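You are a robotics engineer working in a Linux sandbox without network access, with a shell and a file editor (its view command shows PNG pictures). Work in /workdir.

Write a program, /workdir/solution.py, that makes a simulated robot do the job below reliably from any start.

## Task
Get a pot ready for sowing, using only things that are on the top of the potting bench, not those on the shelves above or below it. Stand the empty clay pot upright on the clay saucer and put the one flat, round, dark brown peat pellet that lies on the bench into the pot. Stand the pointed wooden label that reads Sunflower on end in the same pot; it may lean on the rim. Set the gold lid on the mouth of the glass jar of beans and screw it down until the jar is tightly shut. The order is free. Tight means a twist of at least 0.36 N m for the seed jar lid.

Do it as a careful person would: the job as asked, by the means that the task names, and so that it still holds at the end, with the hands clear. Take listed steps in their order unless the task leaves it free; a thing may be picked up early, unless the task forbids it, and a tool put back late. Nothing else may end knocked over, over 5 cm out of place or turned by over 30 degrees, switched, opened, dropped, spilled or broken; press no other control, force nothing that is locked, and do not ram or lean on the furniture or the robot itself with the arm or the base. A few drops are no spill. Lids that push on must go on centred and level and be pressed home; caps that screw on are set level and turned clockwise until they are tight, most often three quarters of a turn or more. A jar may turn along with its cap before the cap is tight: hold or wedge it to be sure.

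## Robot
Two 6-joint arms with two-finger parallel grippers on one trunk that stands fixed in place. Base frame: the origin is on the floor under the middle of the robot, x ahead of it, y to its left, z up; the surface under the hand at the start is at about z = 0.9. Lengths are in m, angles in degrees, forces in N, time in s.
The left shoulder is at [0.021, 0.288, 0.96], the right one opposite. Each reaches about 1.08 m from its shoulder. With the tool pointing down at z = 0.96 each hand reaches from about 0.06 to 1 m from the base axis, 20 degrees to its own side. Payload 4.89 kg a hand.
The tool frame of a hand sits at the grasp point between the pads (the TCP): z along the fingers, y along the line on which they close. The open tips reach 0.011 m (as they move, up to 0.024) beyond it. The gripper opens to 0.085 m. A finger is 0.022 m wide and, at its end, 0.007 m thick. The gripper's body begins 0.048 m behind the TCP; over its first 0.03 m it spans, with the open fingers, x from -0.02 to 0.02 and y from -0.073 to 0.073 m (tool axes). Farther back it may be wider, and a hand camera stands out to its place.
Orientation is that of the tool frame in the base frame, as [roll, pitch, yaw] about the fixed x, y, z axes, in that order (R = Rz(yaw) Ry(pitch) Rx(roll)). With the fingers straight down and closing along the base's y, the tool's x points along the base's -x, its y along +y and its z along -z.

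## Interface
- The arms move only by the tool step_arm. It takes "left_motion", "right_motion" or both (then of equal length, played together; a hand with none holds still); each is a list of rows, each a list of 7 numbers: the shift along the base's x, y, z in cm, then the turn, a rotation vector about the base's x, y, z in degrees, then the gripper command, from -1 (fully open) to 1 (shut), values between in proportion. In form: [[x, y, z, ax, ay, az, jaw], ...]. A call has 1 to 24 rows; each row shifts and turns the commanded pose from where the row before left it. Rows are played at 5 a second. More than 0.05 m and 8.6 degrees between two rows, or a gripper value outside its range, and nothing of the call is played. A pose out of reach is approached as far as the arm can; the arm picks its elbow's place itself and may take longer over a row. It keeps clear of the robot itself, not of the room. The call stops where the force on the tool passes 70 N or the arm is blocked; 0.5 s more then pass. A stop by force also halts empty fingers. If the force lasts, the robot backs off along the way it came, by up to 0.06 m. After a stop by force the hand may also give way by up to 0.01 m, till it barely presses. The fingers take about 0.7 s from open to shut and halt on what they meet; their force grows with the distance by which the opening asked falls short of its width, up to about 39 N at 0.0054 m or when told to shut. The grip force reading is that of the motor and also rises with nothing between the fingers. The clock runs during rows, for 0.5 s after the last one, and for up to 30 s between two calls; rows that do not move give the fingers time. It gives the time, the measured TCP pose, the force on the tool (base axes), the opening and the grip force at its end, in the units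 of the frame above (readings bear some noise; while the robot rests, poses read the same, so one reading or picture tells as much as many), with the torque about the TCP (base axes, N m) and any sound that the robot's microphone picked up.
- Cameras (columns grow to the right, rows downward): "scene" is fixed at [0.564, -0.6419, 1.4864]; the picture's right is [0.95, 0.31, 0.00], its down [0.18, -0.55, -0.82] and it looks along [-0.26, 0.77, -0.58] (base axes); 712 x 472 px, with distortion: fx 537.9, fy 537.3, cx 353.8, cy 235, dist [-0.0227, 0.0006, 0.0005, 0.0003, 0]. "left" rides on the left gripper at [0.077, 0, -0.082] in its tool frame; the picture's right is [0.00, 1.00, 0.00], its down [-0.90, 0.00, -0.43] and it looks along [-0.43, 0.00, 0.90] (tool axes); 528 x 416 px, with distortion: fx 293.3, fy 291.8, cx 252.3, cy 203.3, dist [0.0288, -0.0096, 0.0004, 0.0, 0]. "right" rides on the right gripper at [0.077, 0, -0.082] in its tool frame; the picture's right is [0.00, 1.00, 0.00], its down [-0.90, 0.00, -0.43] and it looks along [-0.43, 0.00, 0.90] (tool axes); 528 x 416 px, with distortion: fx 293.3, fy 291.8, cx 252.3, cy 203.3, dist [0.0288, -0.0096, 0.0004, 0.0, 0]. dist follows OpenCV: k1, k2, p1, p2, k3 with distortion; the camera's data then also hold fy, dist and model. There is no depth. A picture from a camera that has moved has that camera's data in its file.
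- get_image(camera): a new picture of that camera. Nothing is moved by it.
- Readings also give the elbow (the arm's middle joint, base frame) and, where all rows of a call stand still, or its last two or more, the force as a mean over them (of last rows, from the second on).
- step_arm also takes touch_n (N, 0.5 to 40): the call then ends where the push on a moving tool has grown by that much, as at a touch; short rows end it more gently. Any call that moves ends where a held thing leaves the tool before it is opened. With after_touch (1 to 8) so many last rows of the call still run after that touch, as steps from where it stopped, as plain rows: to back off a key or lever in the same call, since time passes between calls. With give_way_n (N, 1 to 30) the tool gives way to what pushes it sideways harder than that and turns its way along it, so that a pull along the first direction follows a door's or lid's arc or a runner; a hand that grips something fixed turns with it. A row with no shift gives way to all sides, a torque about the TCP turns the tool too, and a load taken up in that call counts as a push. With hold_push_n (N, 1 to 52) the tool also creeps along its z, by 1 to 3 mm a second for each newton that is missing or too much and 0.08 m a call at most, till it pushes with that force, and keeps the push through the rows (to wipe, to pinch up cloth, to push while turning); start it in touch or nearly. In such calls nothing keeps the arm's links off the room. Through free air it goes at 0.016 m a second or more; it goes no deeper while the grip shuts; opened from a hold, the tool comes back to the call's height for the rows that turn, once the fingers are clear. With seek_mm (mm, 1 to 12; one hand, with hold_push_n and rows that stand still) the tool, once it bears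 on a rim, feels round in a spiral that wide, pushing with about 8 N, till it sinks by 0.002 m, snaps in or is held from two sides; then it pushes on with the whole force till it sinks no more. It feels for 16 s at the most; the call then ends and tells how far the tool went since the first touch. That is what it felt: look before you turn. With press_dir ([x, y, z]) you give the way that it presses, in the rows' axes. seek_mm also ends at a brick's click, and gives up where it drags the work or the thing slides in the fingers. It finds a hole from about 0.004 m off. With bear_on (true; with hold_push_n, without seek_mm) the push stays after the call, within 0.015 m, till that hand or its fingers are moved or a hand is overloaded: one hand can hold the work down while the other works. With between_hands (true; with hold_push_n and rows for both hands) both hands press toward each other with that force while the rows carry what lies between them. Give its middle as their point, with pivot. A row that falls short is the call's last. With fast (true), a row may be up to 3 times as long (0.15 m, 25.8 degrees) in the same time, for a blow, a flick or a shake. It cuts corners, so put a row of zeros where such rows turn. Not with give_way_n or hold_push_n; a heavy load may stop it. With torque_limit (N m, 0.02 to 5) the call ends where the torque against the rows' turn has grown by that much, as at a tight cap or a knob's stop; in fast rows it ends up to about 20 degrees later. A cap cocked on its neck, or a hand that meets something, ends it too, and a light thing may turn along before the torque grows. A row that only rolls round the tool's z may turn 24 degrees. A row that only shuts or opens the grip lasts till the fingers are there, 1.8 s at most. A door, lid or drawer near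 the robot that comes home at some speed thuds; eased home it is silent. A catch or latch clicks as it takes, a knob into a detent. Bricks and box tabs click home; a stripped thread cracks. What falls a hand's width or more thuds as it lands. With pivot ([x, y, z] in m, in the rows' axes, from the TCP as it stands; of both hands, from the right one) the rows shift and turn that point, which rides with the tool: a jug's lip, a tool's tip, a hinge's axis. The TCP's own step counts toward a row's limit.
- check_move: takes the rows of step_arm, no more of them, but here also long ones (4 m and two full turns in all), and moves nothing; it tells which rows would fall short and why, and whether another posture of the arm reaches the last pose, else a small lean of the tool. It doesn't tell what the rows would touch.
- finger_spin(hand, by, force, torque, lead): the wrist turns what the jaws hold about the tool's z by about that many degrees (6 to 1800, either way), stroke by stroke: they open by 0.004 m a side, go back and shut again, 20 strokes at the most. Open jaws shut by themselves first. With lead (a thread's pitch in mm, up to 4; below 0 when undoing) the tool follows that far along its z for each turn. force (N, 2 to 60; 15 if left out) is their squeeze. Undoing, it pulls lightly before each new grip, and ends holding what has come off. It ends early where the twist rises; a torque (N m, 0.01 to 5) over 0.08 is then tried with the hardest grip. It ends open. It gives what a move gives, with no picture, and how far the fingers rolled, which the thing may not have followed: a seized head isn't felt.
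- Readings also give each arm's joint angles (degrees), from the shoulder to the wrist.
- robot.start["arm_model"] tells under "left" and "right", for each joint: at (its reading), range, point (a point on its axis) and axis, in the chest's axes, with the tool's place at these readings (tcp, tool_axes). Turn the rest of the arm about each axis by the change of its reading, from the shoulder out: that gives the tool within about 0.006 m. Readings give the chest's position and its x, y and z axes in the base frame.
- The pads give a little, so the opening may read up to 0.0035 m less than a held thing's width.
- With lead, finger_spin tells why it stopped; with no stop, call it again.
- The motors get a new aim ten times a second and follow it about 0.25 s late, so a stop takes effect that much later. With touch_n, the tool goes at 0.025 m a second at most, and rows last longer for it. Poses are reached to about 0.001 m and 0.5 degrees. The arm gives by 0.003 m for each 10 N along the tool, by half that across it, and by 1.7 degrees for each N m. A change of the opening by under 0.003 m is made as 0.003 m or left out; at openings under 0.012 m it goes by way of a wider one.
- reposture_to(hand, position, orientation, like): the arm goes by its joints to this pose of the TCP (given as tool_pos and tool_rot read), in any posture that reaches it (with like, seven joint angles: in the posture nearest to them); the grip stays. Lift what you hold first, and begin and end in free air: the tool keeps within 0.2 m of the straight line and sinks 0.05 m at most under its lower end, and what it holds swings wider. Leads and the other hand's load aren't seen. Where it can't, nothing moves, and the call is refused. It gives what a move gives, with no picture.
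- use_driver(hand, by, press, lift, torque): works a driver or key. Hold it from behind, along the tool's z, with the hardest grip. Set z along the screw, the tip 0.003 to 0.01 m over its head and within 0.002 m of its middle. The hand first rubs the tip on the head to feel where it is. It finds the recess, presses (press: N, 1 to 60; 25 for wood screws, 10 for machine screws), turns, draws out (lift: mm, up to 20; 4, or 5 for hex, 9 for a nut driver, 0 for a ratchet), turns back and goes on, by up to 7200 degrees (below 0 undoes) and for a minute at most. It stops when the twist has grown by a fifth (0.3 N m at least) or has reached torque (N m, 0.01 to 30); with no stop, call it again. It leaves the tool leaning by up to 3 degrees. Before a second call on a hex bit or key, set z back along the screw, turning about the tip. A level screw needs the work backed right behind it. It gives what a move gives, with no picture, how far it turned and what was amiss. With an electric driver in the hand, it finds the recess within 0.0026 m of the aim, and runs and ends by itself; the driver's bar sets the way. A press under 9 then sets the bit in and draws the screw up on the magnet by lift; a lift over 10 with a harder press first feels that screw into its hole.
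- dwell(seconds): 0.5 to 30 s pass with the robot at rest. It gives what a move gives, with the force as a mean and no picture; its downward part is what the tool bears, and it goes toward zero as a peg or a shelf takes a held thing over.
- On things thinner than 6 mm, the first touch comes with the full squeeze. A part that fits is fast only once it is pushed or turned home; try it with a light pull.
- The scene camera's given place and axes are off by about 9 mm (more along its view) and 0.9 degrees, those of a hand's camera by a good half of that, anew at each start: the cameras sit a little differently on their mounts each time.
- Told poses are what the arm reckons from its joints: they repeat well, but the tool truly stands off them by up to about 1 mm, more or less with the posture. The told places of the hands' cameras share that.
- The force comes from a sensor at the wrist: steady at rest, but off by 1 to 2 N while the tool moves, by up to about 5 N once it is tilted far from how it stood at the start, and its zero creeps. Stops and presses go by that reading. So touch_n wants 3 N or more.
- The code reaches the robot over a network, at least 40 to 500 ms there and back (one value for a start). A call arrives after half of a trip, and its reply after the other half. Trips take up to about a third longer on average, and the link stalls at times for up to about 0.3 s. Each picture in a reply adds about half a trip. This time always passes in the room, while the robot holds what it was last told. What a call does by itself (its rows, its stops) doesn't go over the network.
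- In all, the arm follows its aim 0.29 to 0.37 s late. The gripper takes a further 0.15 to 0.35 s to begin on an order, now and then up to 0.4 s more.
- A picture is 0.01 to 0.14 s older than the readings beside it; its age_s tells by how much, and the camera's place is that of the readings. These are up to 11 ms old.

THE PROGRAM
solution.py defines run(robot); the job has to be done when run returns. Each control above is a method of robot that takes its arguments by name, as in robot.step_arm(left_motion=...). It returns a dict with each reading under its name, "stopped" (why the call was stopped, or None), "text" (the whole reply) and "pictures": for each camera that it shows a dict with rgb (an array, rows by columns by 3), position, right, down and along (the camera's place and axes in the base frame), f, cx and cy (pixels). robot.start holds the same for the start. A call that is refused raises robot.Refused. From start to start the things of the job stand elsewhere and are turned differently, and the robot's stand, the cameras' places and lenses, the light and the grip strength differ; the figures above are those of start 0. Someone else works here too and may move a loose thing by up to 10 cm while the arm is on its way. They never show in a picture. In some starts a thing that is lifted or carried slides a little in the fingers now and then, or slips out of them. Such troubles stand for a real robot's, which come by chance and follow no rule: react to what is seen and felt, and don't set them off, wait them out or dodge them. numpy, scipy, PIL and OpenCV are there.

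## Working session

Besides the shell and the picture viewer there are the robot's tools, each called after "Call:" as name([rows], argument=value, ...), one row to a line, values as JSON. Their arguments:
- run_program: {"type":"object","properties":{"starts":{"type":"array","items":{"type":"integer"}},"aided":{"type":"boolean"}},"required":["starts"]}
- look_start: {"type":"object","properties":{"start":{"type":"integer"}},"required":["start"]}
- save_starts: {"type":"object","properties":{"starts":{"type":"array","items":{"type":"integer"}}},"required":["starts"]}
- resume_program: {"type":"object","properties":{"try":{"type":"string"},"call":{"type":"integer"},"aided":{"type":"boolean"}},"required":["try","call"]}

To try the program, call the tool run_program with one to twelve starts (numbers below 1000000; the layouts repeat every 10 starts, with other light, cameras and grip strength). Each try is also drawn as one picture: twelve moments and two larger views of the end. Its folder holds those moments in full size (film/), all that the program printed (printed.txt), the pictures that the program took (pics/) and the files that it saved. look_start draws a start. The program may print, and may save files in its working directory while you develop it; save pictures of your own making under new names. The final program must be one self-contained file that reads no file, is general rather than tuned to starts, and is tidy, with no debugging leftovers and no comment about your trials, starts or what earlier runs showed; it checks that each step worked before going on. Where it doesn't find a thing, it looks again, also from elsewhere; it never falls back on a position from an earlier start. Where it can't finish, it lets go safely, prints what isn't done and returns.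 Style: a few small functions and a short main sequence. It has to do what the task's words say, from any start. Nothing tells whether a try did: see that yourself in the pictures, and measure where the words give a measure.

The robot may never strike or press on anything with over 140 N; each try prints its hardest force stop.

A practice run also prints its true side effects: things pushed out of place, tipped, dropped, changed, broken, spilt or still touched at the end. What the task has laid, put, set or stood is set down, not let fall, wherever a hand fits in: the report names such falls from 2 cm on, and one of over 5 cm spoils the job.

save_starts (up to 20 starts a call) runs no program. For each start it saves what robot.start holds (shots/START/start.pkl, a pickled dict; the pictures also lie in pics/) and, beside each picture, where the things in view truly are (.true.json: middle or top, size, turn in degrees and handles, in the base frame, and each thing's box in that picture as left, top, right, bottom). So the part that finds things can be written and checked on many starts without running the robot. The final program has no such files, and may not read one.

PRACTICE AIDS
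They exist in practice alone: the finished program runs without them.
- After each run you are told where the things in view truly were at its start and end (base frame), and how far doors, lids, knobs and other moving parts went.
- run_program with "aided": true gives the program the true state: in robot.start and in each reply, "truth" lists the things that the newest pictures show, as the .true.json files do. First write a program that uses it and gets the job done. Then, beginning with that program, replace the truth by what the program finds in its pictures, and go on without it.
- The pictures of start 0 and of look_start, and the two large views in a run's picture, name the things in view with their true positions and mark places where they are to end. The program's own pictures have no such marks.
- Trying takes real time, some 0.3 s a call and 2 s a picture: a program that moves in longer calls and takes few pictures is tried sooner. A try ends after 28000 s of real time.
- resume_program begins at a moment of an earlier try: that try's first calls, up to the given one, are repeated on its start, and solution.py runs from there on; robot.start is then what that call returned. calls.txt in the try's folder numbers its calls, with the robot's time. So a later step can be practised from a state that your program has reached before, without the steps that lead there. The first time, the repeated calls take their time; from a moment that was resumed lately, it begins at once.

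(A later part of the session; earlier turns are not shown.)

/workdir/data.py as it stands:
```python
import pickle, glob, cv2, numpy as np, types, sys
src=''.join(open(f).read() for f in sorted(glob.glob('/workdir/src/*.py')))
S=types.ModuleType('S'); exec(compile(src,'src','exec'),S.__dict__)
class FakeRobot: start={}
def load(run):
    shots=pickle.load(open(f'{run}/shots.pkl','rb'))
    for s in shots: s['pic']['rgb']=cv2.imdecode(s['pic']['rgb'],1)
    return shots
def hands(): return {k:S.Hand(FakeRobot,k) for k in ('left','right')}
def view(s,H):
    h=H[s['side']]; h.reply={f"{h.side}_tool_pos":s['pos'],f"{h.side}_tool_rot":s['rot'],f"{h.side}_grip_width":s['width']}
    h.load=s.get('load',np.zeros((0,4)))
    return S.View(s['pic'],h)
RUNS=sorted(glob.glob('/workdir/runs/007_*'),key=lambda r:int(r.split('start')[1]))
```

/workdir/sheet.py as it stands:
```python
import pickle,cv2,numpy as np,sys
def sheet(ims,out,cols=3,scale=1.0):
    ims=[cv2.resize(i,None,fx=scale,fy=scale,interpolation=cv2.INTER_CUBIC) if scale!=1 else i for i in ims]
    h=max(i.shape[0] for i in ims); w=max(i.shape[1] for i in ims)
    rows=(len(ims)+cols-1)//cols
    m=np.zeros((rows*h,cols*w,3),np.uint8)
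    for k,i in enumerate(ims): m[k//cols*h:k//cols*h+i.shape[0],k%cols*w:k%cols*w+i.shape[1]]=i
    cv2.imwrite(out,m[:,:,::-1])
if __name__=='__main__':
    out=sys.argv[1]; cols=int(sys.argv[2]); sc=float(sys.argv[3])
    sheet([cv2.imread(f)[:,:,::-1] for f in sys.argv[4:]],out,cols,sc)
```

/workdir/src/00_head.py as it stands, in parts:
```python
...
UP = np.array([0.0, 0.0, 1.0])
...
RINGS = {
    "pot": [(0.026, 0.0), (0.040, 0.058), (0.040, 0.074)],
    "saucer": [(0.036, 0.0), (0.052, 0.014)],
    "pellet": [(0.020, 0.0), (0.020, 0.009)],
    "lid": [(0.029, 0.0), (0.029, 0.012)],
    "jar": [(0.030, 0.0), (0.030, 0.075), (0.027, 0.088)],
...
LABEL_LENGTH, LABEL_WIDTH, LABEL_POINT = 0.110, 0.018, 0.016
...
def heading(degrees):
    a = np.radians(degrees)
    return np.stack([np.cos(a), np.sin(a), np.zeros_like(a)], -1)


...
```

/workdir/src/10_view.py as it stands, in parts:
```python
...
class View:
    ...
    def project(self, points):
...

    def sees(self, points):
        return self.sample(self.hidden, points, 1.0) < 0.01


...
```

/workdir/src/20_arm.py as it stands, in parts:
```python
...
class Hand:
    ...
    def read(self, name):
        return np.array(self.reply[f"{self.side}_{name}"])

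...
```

View /workdir/view/a.png

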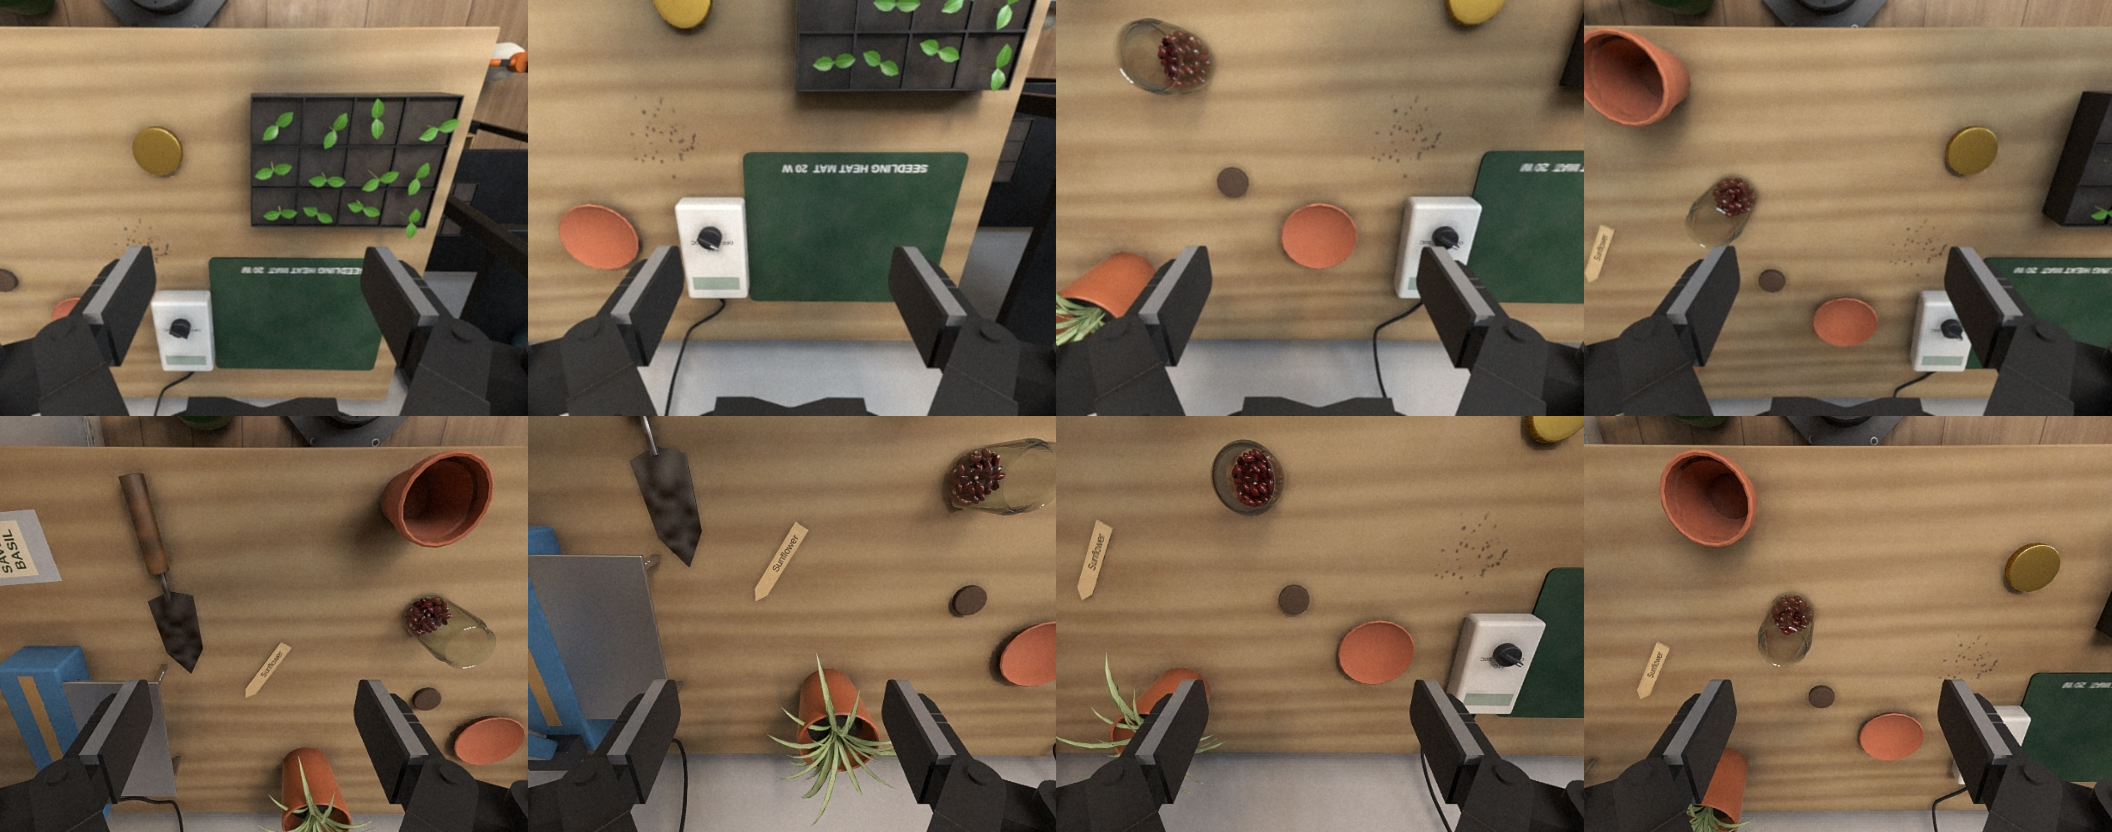

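View /workdir/view/b.png

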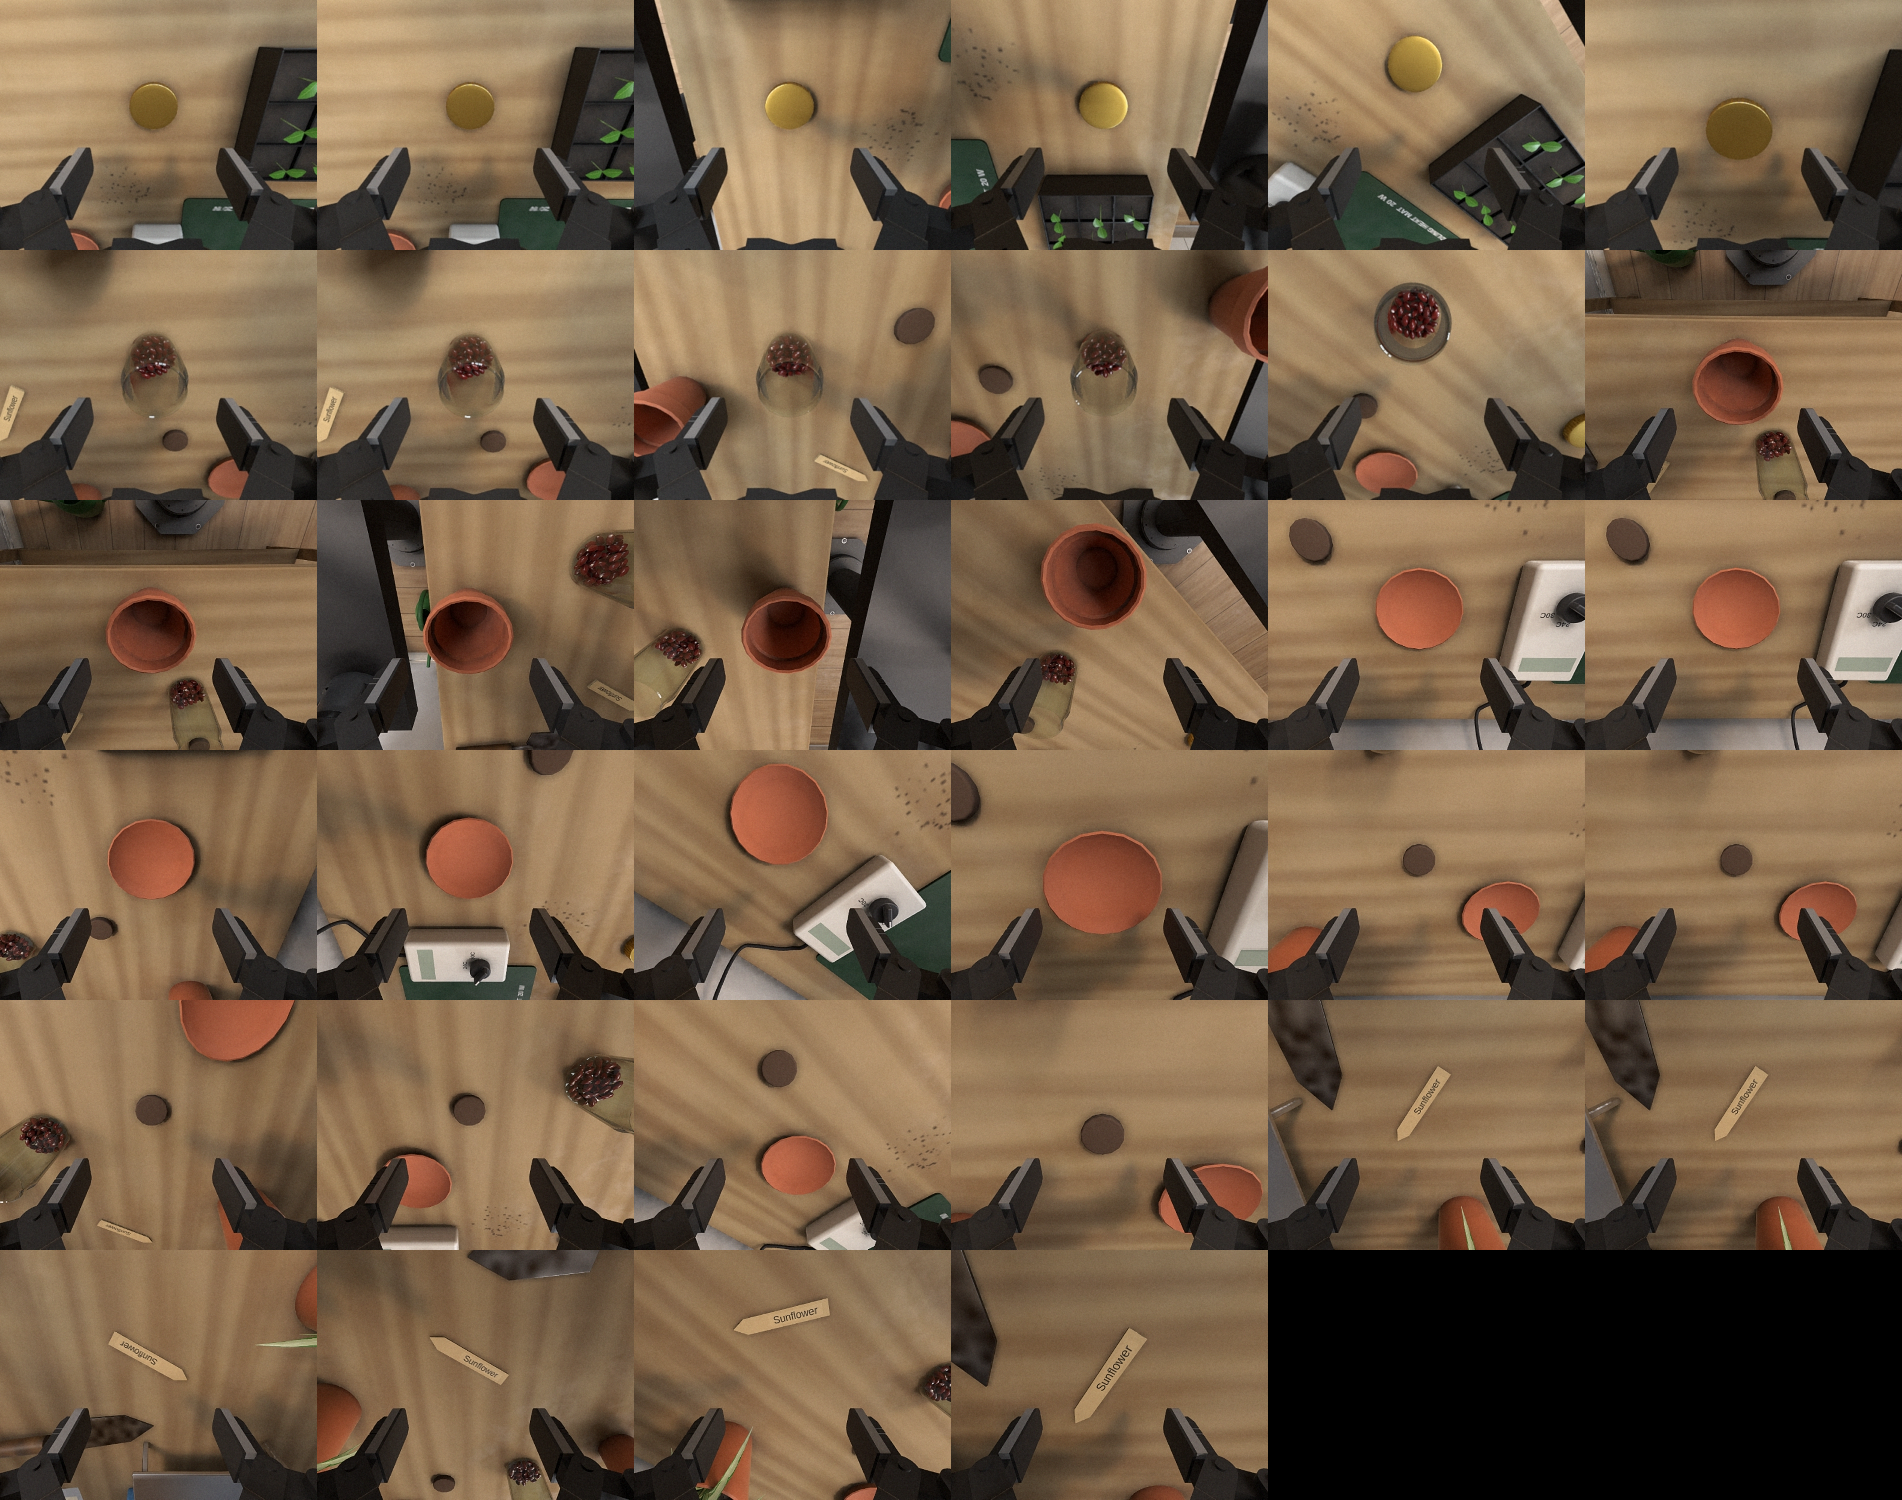

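```bash
cd /workdir && cat > t1.py <<'E'
from data import *
from sheet import sheet
ims=[]
for r in RUNS:
    sh=load(r); H=hands()
    js=[s for s in sh if s['tag']=='jar']
    for s in (js[-1],js[1]):
        v=view(s,H); c=s['truth']['jar']
        p=v.project(np.array([c[0],c[1],0.96])).astype(int)
        im=cv2.copyMakeBorder(s['pic']['rgb'],120,120,120,120,cv2.BORDER_CONSTANT)
        ims.append(im[p[1]+20:p[1]+220,p[0]+20:p[0]+220])
sheet(ims,'view/a.png',6,1.6)
E
python3 t1.py
```

```text
(no output)
```

View /workdir/view/a.png

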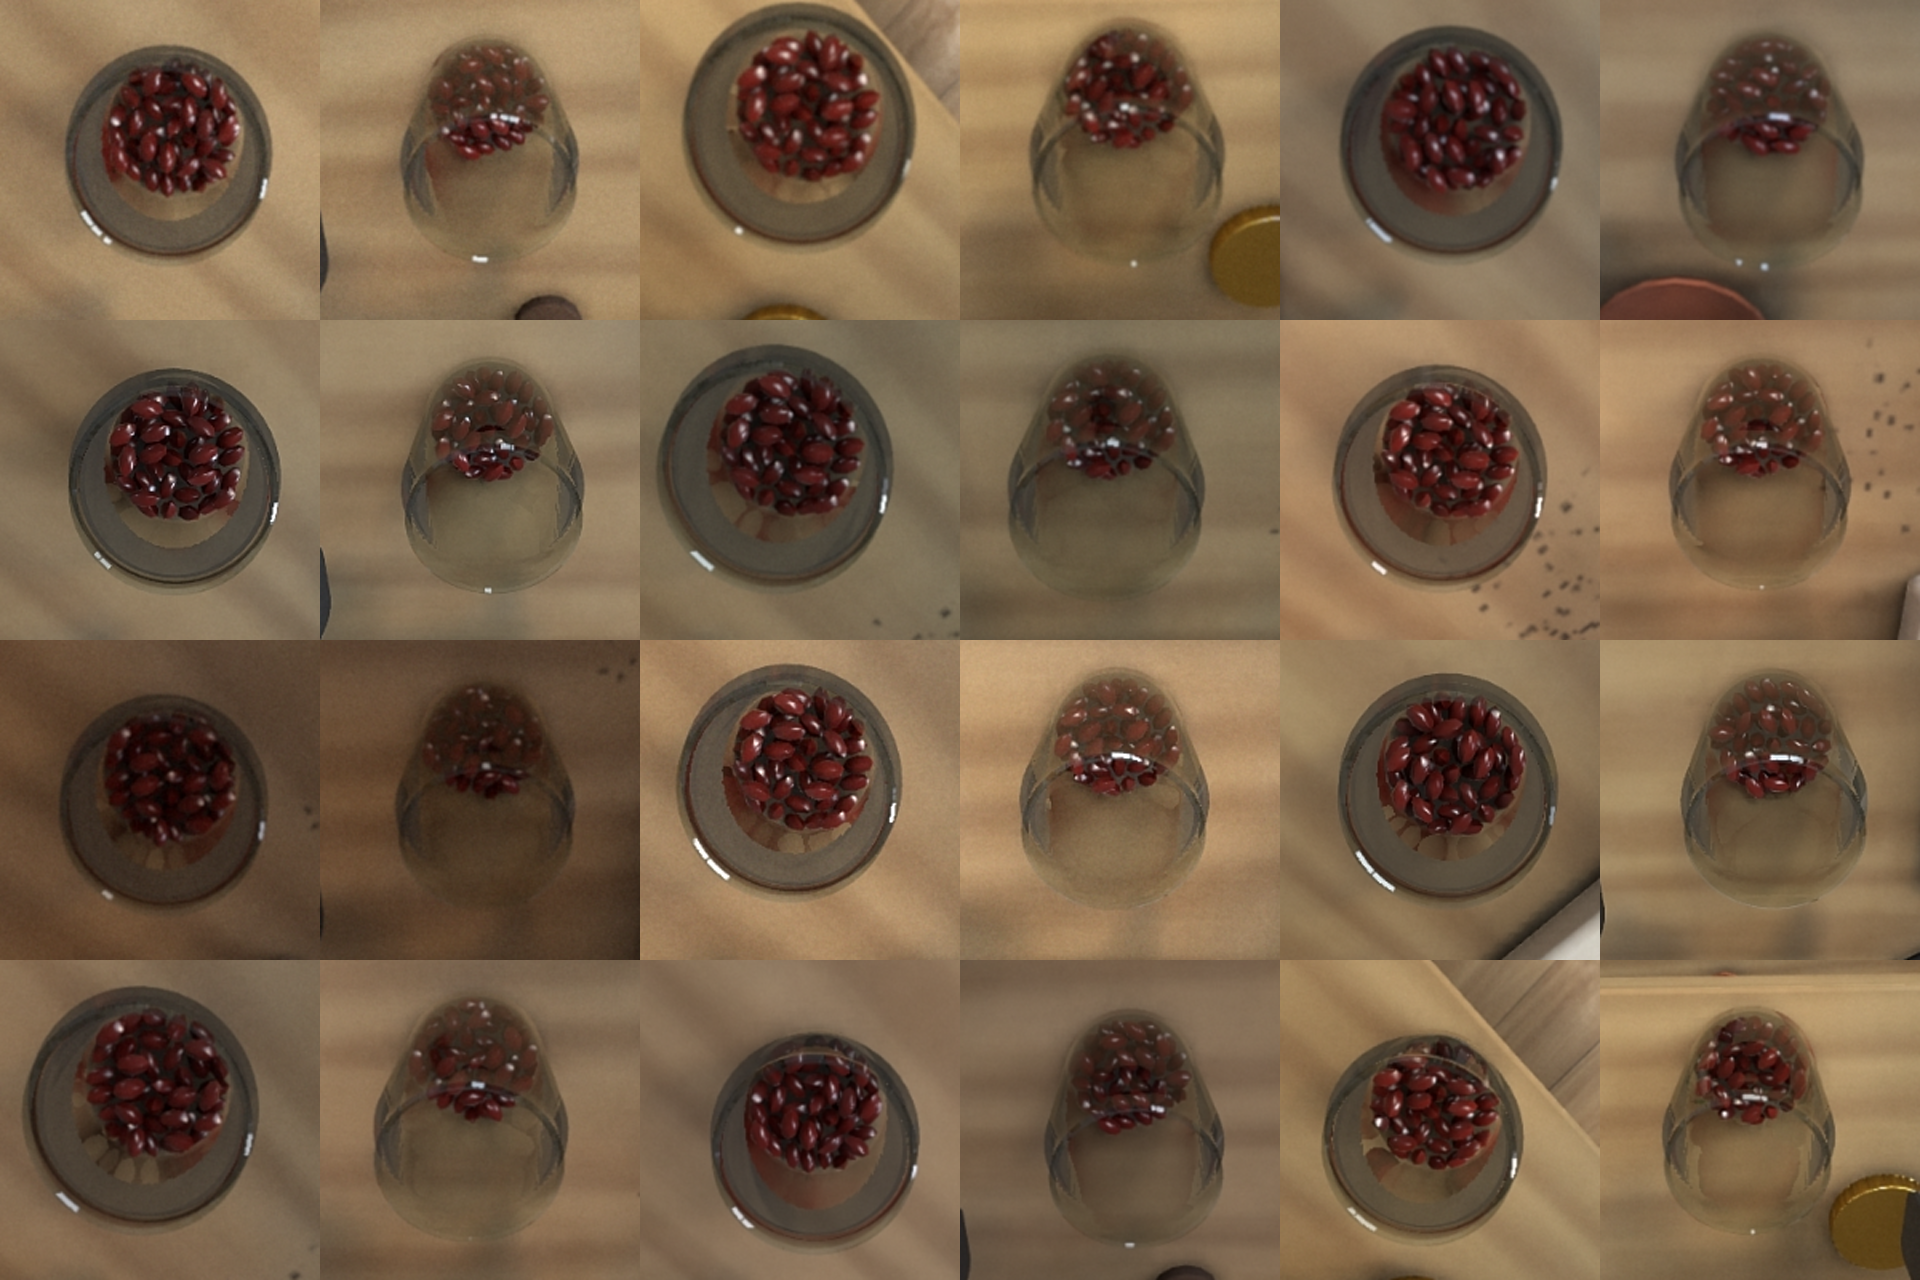

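```bash
cd /workdir && python3 - <<'E'
import json,glob,collections
d=collections.defaultdict(set)
for f in glob.glob('shots/*/pics/*.true.json'):
    for t in json.load(open(f))['things']:
        if 'size' in t: d[t['name']].add(tuple(t['size']))
for k,v in d.items(): print(k,v)
E
cat > src/15_find.py <<'E'


# ---------------------------------------------------------------- finding things

def body(name, place):
    """Points whose hull is a thing that stands or lies at place (x, y, z of the foot, yaw)."""
    if name == "label":
        end, side = LABEL_LENGTH / 2, LABEL_WIDTH / 2
        corners = np.array([(end, 0), (end - LABEL_POINT, side), (-end, side), (-end, -side), (end - LABEL_POINT, -side)])
        return place[:3] + 0.003 * UP + corners @ heading(place[3] + np.array([0.0, 90.0]))
    circle = heading(np.arange(0.0, 360.0, 5.0))
    return np.vstack([place[:3] + radius * circle + height * UP for radius, height in RINGS[name]])


def outline(view, points, count=72):
    """Evenly spread pixels round the hull of points, and the outward normals there."""
    hull = cv2.convexHull(view.project(points).astype(np.float32))[:, 0].astype(float)
    sides = np.roll(hull, -1, 0) - hull
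    lengths = np.linalg.norm(sides, axis=1) + 1e-9
    ends = np.cumsum(lengths)
    at = (np.arange(count) + 0.5) / count * ends[-1]
    k = np.searchsorted(ends, at)
    along = sides[k] / lengths[k, None]
    return hull[k] + along * (at - ends[k] + lengths[k])[:, None], along[:, ::-1] * [1, -1]


class Edges:
    """The steps in a picture's likeness to a thing that lie near the thing's expected outline."""

    def __init__(self, view, likeness, points, reach):
        self.view = view
        pixels, normals = outline(view, points)
        offsets = np.arange(-reach - 2, reach + 2.1, 0.5)
        across = (pixels[:, None] + offsets[:, None] * normals[:, None]).astype(np.float32)
        seen = cv2.remap(view.hidden, across, None, cv2.INTER_LINEAR, borderValue=1.0).max(1) < 0.01
        profiles = cv2.remap(likeness, across, None, cv2.INTER_LINEAR, borderMode=cv2.BORDER_REPLICATE)
        falls = (profiles[:, :-8] + profiles[:, 2:-6] - profiles[:, 6:-2] - profiles[:, 8:]) / 2
        offsets = offsets[4:-4]
        peak = (falls * (1 - 0.4 * (offsets / reach)**2)).argmax(1)
        strength = falls[np.arange(len(falls)), peak]
        weights = np.maximum(falls - 0.5 * strength[:, None], 1e-9) * (np.abs(offsets - offsets[peak, None]) <= 2.5)
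        found = seen & (strength > 0.25)
        self.pixels = (pixels + normals * (weights @ offsets / weights.sum(1))[:, None])[found]
        self.normals, self.seen = normals[found], seen.sum()

    def misfit(self, points):
        """How far (pixels) each step lies outside the outline of points."""
        return np.sum(self.pixels * self.normals, 1) - (self.view.project(points) @ self.normals.T).max(0)


class Sighting:
    """A thing's outline fitted to a picture, beginning at a guess of its place."""

    def __init__(self, view, name, guess, reaches=(9, 5, 3)):
        self.name, self.place, self.fit, self.seen = name, np.array(guess, float), 0.0, 0.0
        likeness = view.likeness(name)
        for reach in reaches:
            self.edges = Edges(view, likeness, body(name, self.place), reach)
            if len(self.edges.pixels) < 15:
                return
            best = least_squares(self.misfit, np.zeros(4), loss="cauchy", f_scale=reach / 5, max_nfev=12, diff_step=None, x_scale=1.0)
            self.place = self.moved(best.x)
        self.swell = best.x[3]
        self.seen = self.edges.seen / 72
        self.fit = np.sum(np.abs(self.edges.misfit(body(name, self.place)) - np.clip(self.swell, -1.5, 1.5)) < 1.3) / self.edges.seen

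    def moved(self, change):
        return self.place + [change[0] / 1000, change[1] / 1000, 0.0, change[2]]

    def misfit(self, change):
        return np.r_[self.edges.misfit(body(self.name, self.moved(change))) - change[3], 0.01 * change[:3], change[3]]
E
python3 - <<'E'
import re
p='/workdir/src/10_view.py'
s=open(p).read()
s=s.replace('''    def sees(self, points):''','''    def likeness(self, name):
        """For each pixel: about 0 on the bare wood, 1 for the thing's colour."""
        if name in ("pot", "saucer"):
            return np.clip(self.red / 0.35, 0, 1)
        if name == "lid":
            return np.clip(self.yellow / 0.45, 0, 1)
        if name == "pellet":
            return np.clip(-self.light / 0.5, -1, 1.6)
        if name == "jar":
            return -(self.red + self.yellow + self.light) / 0.7
        return self.light / 0.25

    def sees(self, points):''')
open(p,'w').write(s)
E
cat > t2.py <<'E'
from data import *
import collections,time
res=collections.defaultdict(list)
t0=time.time()
for r in RUNS:
    sh=load(r); H=hands()
    for k,s in enumerate(sh):
        v=view(s,H)
        if s['tag']=='survey': continue
        n=s['tag']; c=np.array(s['truth'][n])
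        g=S.Sighting(v,n,c,(12,9,5,3))
        res[n].append((g.fit,g.seen,getattr(g,'swell',9),*(1000*(g.place-c)[:2]),g.place[3]-c[3]))
np.set_printoptions(precision=2,suppress=True,linewidth=200)
for n,a in res.items():
    a=np.array(a); print(n); print(np.percentile(a,[0,10,50,90,100],axis=0))
print(time.time()-t0)
E
python3 t2.py
```

```text
clay pot {(0.08, 0.069, 0.074)}
clay saucer {(0.104, 0.104, 0.014)}
peat pellet {(0.04, 0.04, 0.009)}
plant label {(0.11, 0.018, 0.003)}
seed jar {(0.06, 0.06, 0.088)}
garden trowel {(0.265, 0.06, 0.026)}
seed jar lid {(0.058, 0.058, 0.012)}
seedling tray {(0.154, 0.214, 0.069)}
spider plant {(0.216, 0.189, 0.149)}
bag sealer {(0.3, 0.2, 0.09)}
hand brush {(0.284, 0.036, 0.078)}
bag sealer plug {(0.026, 0.032, 0.026)}
heat mat {(0.365, 0.24, 0.032)}
lid
[[ 0.71  1.   -2.44 -7.53 -9.13 -0.  ]
 [ 0.78  1.   -1.63 -4.25 -5.24 -0.  ]
 [ 0.94  1.   -0.09 -1.49  0.2   0.  ]
 [ 1.    1.    1.3   4.57  3.86  0.  ]
 [ 1.    1.    2.54  6.94  5.91  0.  ]]
jar
[[ 0.    0.   -2.84 -6.71 -9.24  0.  ]
 [ 0.16  1.   -2.71 -5.08 -6.12  0.  ]
 [ 0.38  1.   -1.71 -1.84 -0.5   0.  ]
 [ 0.72  1.    1.7   4.51  3.88  0.  ]
 [ 0.96  1.    9.   10.08  7.21  0.  ]]
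pot
[[  0.     0.    -2.87 -16.4  -13.21   0.  ]
 [  0.     0.73  -2.8   -5.    -5.52   0.  ]
 [  0.76   1.    -1.07   0.68  -0.55   0.  ]
 [  1.     1.     3.42   4.68   3.     0.  ]
 [  1.     1.     9.     8.14  11.1    0.  ]]
saucer
[[  0.     0.    -2.87 -11.28 -12.31   0.  ]
 [  0.55   0.97  -2.65  -5.03  -5.14   0.  ]
 [  1.     1.    -1.18   1.38  -1.03   0.  ]
 [  1.     1.     2.4    4.55   2.15   0.  ]
 [  1.     1.     9.     8.44   9.55   0.  ]]
pellet
[[  0.     0.    -2.7  -11.36 -15.1    0.  ]
 [  0.57   1.    -1.72  -4.78  -5.64   0.  ]
 [  0.78   1.    -0.38   1.2   -1.14   0.  ]
 [  0.95   1.     1.88   5.13   1.78   0.  ]
 [  1.     1.     9.     9.7    8.45   0.  ]]
label
[[  0.     0.    -2.13 -11.77 -11.28  -7.01]
 [  0.78   1.    -1.46  -4.84  -4.95  -0.48]
 [  0.94   1.    -0.11   0.8   -0.8    0.03]
 [  1.     1.     0.89   3.44   2.41   0.8 ]
 [  1.     1.     9.     6.07   9.99   1.71]]
13.117838144302368
```

```bash
cd /workdir && cat > t3.py <<'E'
from data import *
import collections,time,pickle
from scipy.optimize import least_squares
np.set_printoptions(precision=2,suppress=True,linewidth=200)
def calib(sights,name):
    place=np.mean([g.place for g in sights],0)
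    def misfit(x):
        out=[]
        for g in sights:
            g.edges.view.aim(x[:6]*[.001,.001,.001,.003,.003,.003])
            out.append(g.edges.misfit(S.body(name,place+[x[6]/1000,x[7]/1000,0,0]))-x[8])
        return np.r_[np.concatenate(out),x[:6]*.3,x[8]*3]
    b=least_squares(misfit,np.zeros(9),loss='soft_l1',f_scale=0.7)
    r=misfit(b.x)
    return b.x[:6]*[.001,.001,.001,.003,.003,.003],place+[b.x[6]/1000,b.x[7]/1000,0,0],b.x[8],np.median(np.abs(r))
res=collections.defaultdict(list); M={}
for r in RUNS:
    sh=load(r); H=hands()
    V=[view(s,H) for s in sh]
    for side,n in (('left','lid'),('right','saucer')):
        idx=[k for k,s in enumerate(sh) if s['tag']==n][1:]
        c=np.array(sh[idx[0]]['truth'][n])
        G=[S.Sighting(V[k],n,c,(14,9,5,3)) for k in idx]
        m,p,b,e=calib(G,n); H[side].mount=m; M[r,side]=m
        print(r[-7:],side,m[:3]*1000,np.degrees(m[3:]),(p-c)[:2]*1000,round(b,2),round(e,2))
    for k,s in enumerate(sh):
        if s['tag']=='survey': continue
        v=V[k]; v.aim(H[s['side']].mount)
        n=s['tag']; c=np.array(s['truth'][n])
        g=S.Sighting(v,n,c,(9,5,3))
        if n=='jar' and sh[k+1]['tag']!='jar': n='jartop'
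        res[n].append((g.fit,g.seen,getattr(g,'swell',9),*(1000*(g.place-c)[:2]),g.place[3]-c[3]))
        if g.fit<0.3 and n!='jar': print('   bad',r[-7:],k,n,g.fit,g.seen)
for n,a in res.items():
    a=np.array(a); a=a[a[:,0]>0]; print(n); print(np.percentile(a,[0,10,50,90,100],axis=0))
pickle.dump(M,open('mounts.pkl','wb'))
E
python3 t3.py
```

```text
_start1 left [-0.42  5.16 -3.84] [-0.24  0.55 -0.18] [0.91 0.53] -0.16 0.3
_start1 right [-0.78  0.26 -5.84] [-0.22 -0.2   0.08] [ 0.86 -1.03] -0.07 0.31
_start2 left [-1.86  4.45  8.44] [ 0.51  0.49 -0.88] [ 0.62 -1.7 ] -0.39 0.41
_start2 right [-0.54 -4.13  0.18] [-0.1  -0.63  0.42] [ 0.11 -0.11] 0.59 0.25
_start3 left [-4.13  0.93  3.43] [ 0.61 -0.11  0.37] [-0.08 -1.21] -0.18 0.35
_start3 right [-2.17  3.23  7.1 ] [ 0.21 -0.15 -0.09] [-0.03 -1.01] 0.28 0.24
_start4 left [-4.4   0.5  -1.43] [-0.12 -0.25 -0.31] [-0.48  0.  ] -0.09 0.3
_start4 right [ 8.26 -0.97 -9.5 ] [ 0.29  0.06 -0.05] [ 0.69 -0.02] 0.78 0.15
_start5 left [5.04 1.08 7.93] [ 0.24 -0.2  -0.24] [0.47 0.  ] -0.14 0.25
_start5 right [ 4.4  -0.85 -4.7 ] [-0.13 -0.14 -0.37] [0.23 0.52] -0.34 0.28
_start6 left [ 0.35  0.58 -1.37] [ 0.31  0.   -0.22] [-0.12 -0.4 ] -0.31 0.4
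_start6 right [-3.68  0.41 -0.61] [-0.38 -0.58  0.34] [ 1.09 -0.17] -0.12 0.3
_start7 left [-2.71  0.24 -3.94] [ 0.17 -0.64 -0.28] [0.31 0.3 ] 0.01 0.39
_start7 right [-1.16 -4.02 -0.58] [ 0.12 -0.5  -0.4 ] [ 0.17 -1.01] 0.39 0.4
_start8 left [2.59 3.97 4.9 ] [-0.16  0.15  0.11] [ 0.15 -0.39] -0.13 0.36
_start8 right [ 0.22 -3.01  5.43] [ 0.73 -0.39  0.41] [0.39 0.12] 0.28 0.24
_start9 left [-1.91  3.35  2.25] [ 0.31  0.38 -0.37] [1.58 0.32] -0.02 0.32
_start9 right [ 4.37  7.91 -7.32] [ 0.96  0.03 -0.17] [ 0.49 -1.36] 1.83 0.12
start10 left [6.64 1.01 7.68] [0.38 0.92 0.89] [1.68 0.48] -0.1 0.27
start10 right [  2.81   1.38 -11.06] [ 0.77 -0.36  0.6 ] [-0.41 -0.91] 1.9 0.14
start11 left [-5.35 -5.87 -2.66] [ 0.47 -0.24 -0.07] [ 0.26 -0.61] -0.16 0.29
start11 right [-1.75  4.33 -6.28] [-0.47  0.07 -0.38] [-0.33  0.21] 0.43 0.34
start12 left [ 5.05 -1.54 -7.78] [-0.09  0.   -0.78] [ 0.03 -0.01] -0.32 0.31
start12 right [-3.12 -1.06 -3.74] [ 0.03 -0.48 -0.57] [ 1.47 -0.85] 0.05 0.33
lid
[[ 0.72  1.   -0.81 -0.84 -1.93 -0.  ]
 [ 0.79  1.   -0.46 -0.34 -1.2   0.  ]
 [ 0.94  1.   -0.18  0.21  0.02  0.  ]
 [ 1.    1.    0.02  1.44  0.51  0.  ]
 [ 1.    1.    0.45  2.25  1.41  0.  ]]
jar
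[[ 0.24  1.   -2.27 -2.44 -4.45  0.  ]
 [ 0.32  1.   -2.01 -1.67 -1.72  0.  ]
 [ 0.4   1.   -1.83 -0.34 -0.14  0.  ]
 [ 0.43  1.   -1.12  1.28  0.98  0.  ]
 [ 0.47  1.    0.28  6.13  2.55  0.  ]]
jartop
[[ 0.69  1.   -2.42 -1.98 -2.04  0.  ]
 [ 0.72  1.   -2.36 -1.74 -1.7   0.  ]
 [ 0.77  1.   -2.22 -0.85 -0.23  0.  ]
 [ 0.82  1.   -1.98 -0.14  0.45  0.  ]
 [ 0.82  1.   -1.76  0.17  0.59  0.  ]]
pot
[[ 0.84  0.79 -1.66 -2.67 -1.48  0.  ]
 [ 0.87  1.   -1.14 -0.67 -1.13  0.  ]
 [ 0.96  1.   -0.07  0.3  -0.17  0.  ]
 [ 1.    1.    1.31  1.24  0.93  0.  ]
 [ 1.    1.    1.49  1.69  1.38  0.  ]]
saucer
[[ 0.93  0.85 -1.45 -1.54 -1.54  0.  ]
 [ 0.99  0.97 -0.63 -0.31 -1.19  0.  ]
 [ 1.    1.    0.11  0.28 -0.47  0.  ]
 [ 1.    1.    1.13  1.14  0.38  0.  ]
 [ 1.    1.    1.94  1.61  0.72  0.  ]]
pellet
[[ 0.4   0.67 -1.68 -1.29 -3.95  0.  ]
 [ 0.61  1.   -0.93 -0.31 -1.92  0.  ]
 [ 0.76  1.   -0.16  0.59 -0.84  0.  ]
 [ 0.92  1.    1.83  1.8   0.27  0.  ]
 [ 1.    1.    2.2   2.7   1.98  0.  ]]
label
[[ 0.85  0.94 -0.18 -1.7  -1.6  -0.49]
 [ 0.93  1.   -0.02 -0.92 -0.83 -0.24]
 [ 1.    1.    0.21 -0.02 -0.11  0.  ]
 [ 1.    1.    0.47  0.77  0.53  0.07]
 [ 1.    1.    0.96  1.23  1.34  0.17]]
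```

```bash
cd /workdir && cat >> data.py <<'E'

def zoom(v,centre,half=90,scale=3,img=None):
    p=v.project(np.array(centre)).astype(int)
    im=cv2.copyMakeBorder(v.picture['rgb'] if img is None else img,300,300,300,300,cv2.BORDER_CONSTANT)
    o=p-half
    im=cv2.resize(im[o[1]+300:o[1]+300+2*half,o[0]+300:o[0]+300+2*half],None,fx=scale,fy=scale,interpolation=cv2.INTER_CUBIC)
    def dot(pts,col,r=1):
        for q in pts: cv2.circle(im,tuple(int(round(u)) for u in (q-o+.5)*scale-.5),r,col,-1)
    return im,dot
def grey(m,lo=-.3,hi=1.3): return np.repeat(np.clip((m-lo)/(hi-lo)*255,0,255).astype(np.uint8)[...,None],3,-1)
E
cat > t4.py <<'E'
from data import *
from sheet import sheet
import sys
M=pickle.load(open('mounts.pkl','rb'))
ims=[]
for ri,n,j in [(1,'lid',1),(5,'lid',2),(8,'saucer',1),(9,'saucer',2),(0,'jar',4),(3,'jar',4),(2,'pellet',1),(9,'pot',1)]:
    r=RUNS[ri]; sh=load(r); H=hands()
    for k in H: H[k].mount=M[r,k]
    V=[view(s,H) for s in sh[:8]]
    s=[s for s in sh if s['tag']==n][j]; v=view(s,H); c=np.array(s['truth'][n])
    g=S.Sighting(v,n,c)
    for img in (None,grey(v.likeness(n))):
        im,dot=zoom(v,c[:3]+[0,0,S.RINGS[n][-1][1]],80,3,img)
        dot(g.edges.pixels,(0,255,0)); dot(S.outline(v,S.body(n,g.place))[0],(0,0,255))
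        ims.append(im)
sheet(ims,'view/a.png',4)
E
python3 t4.py
```

```text
(no output)
```

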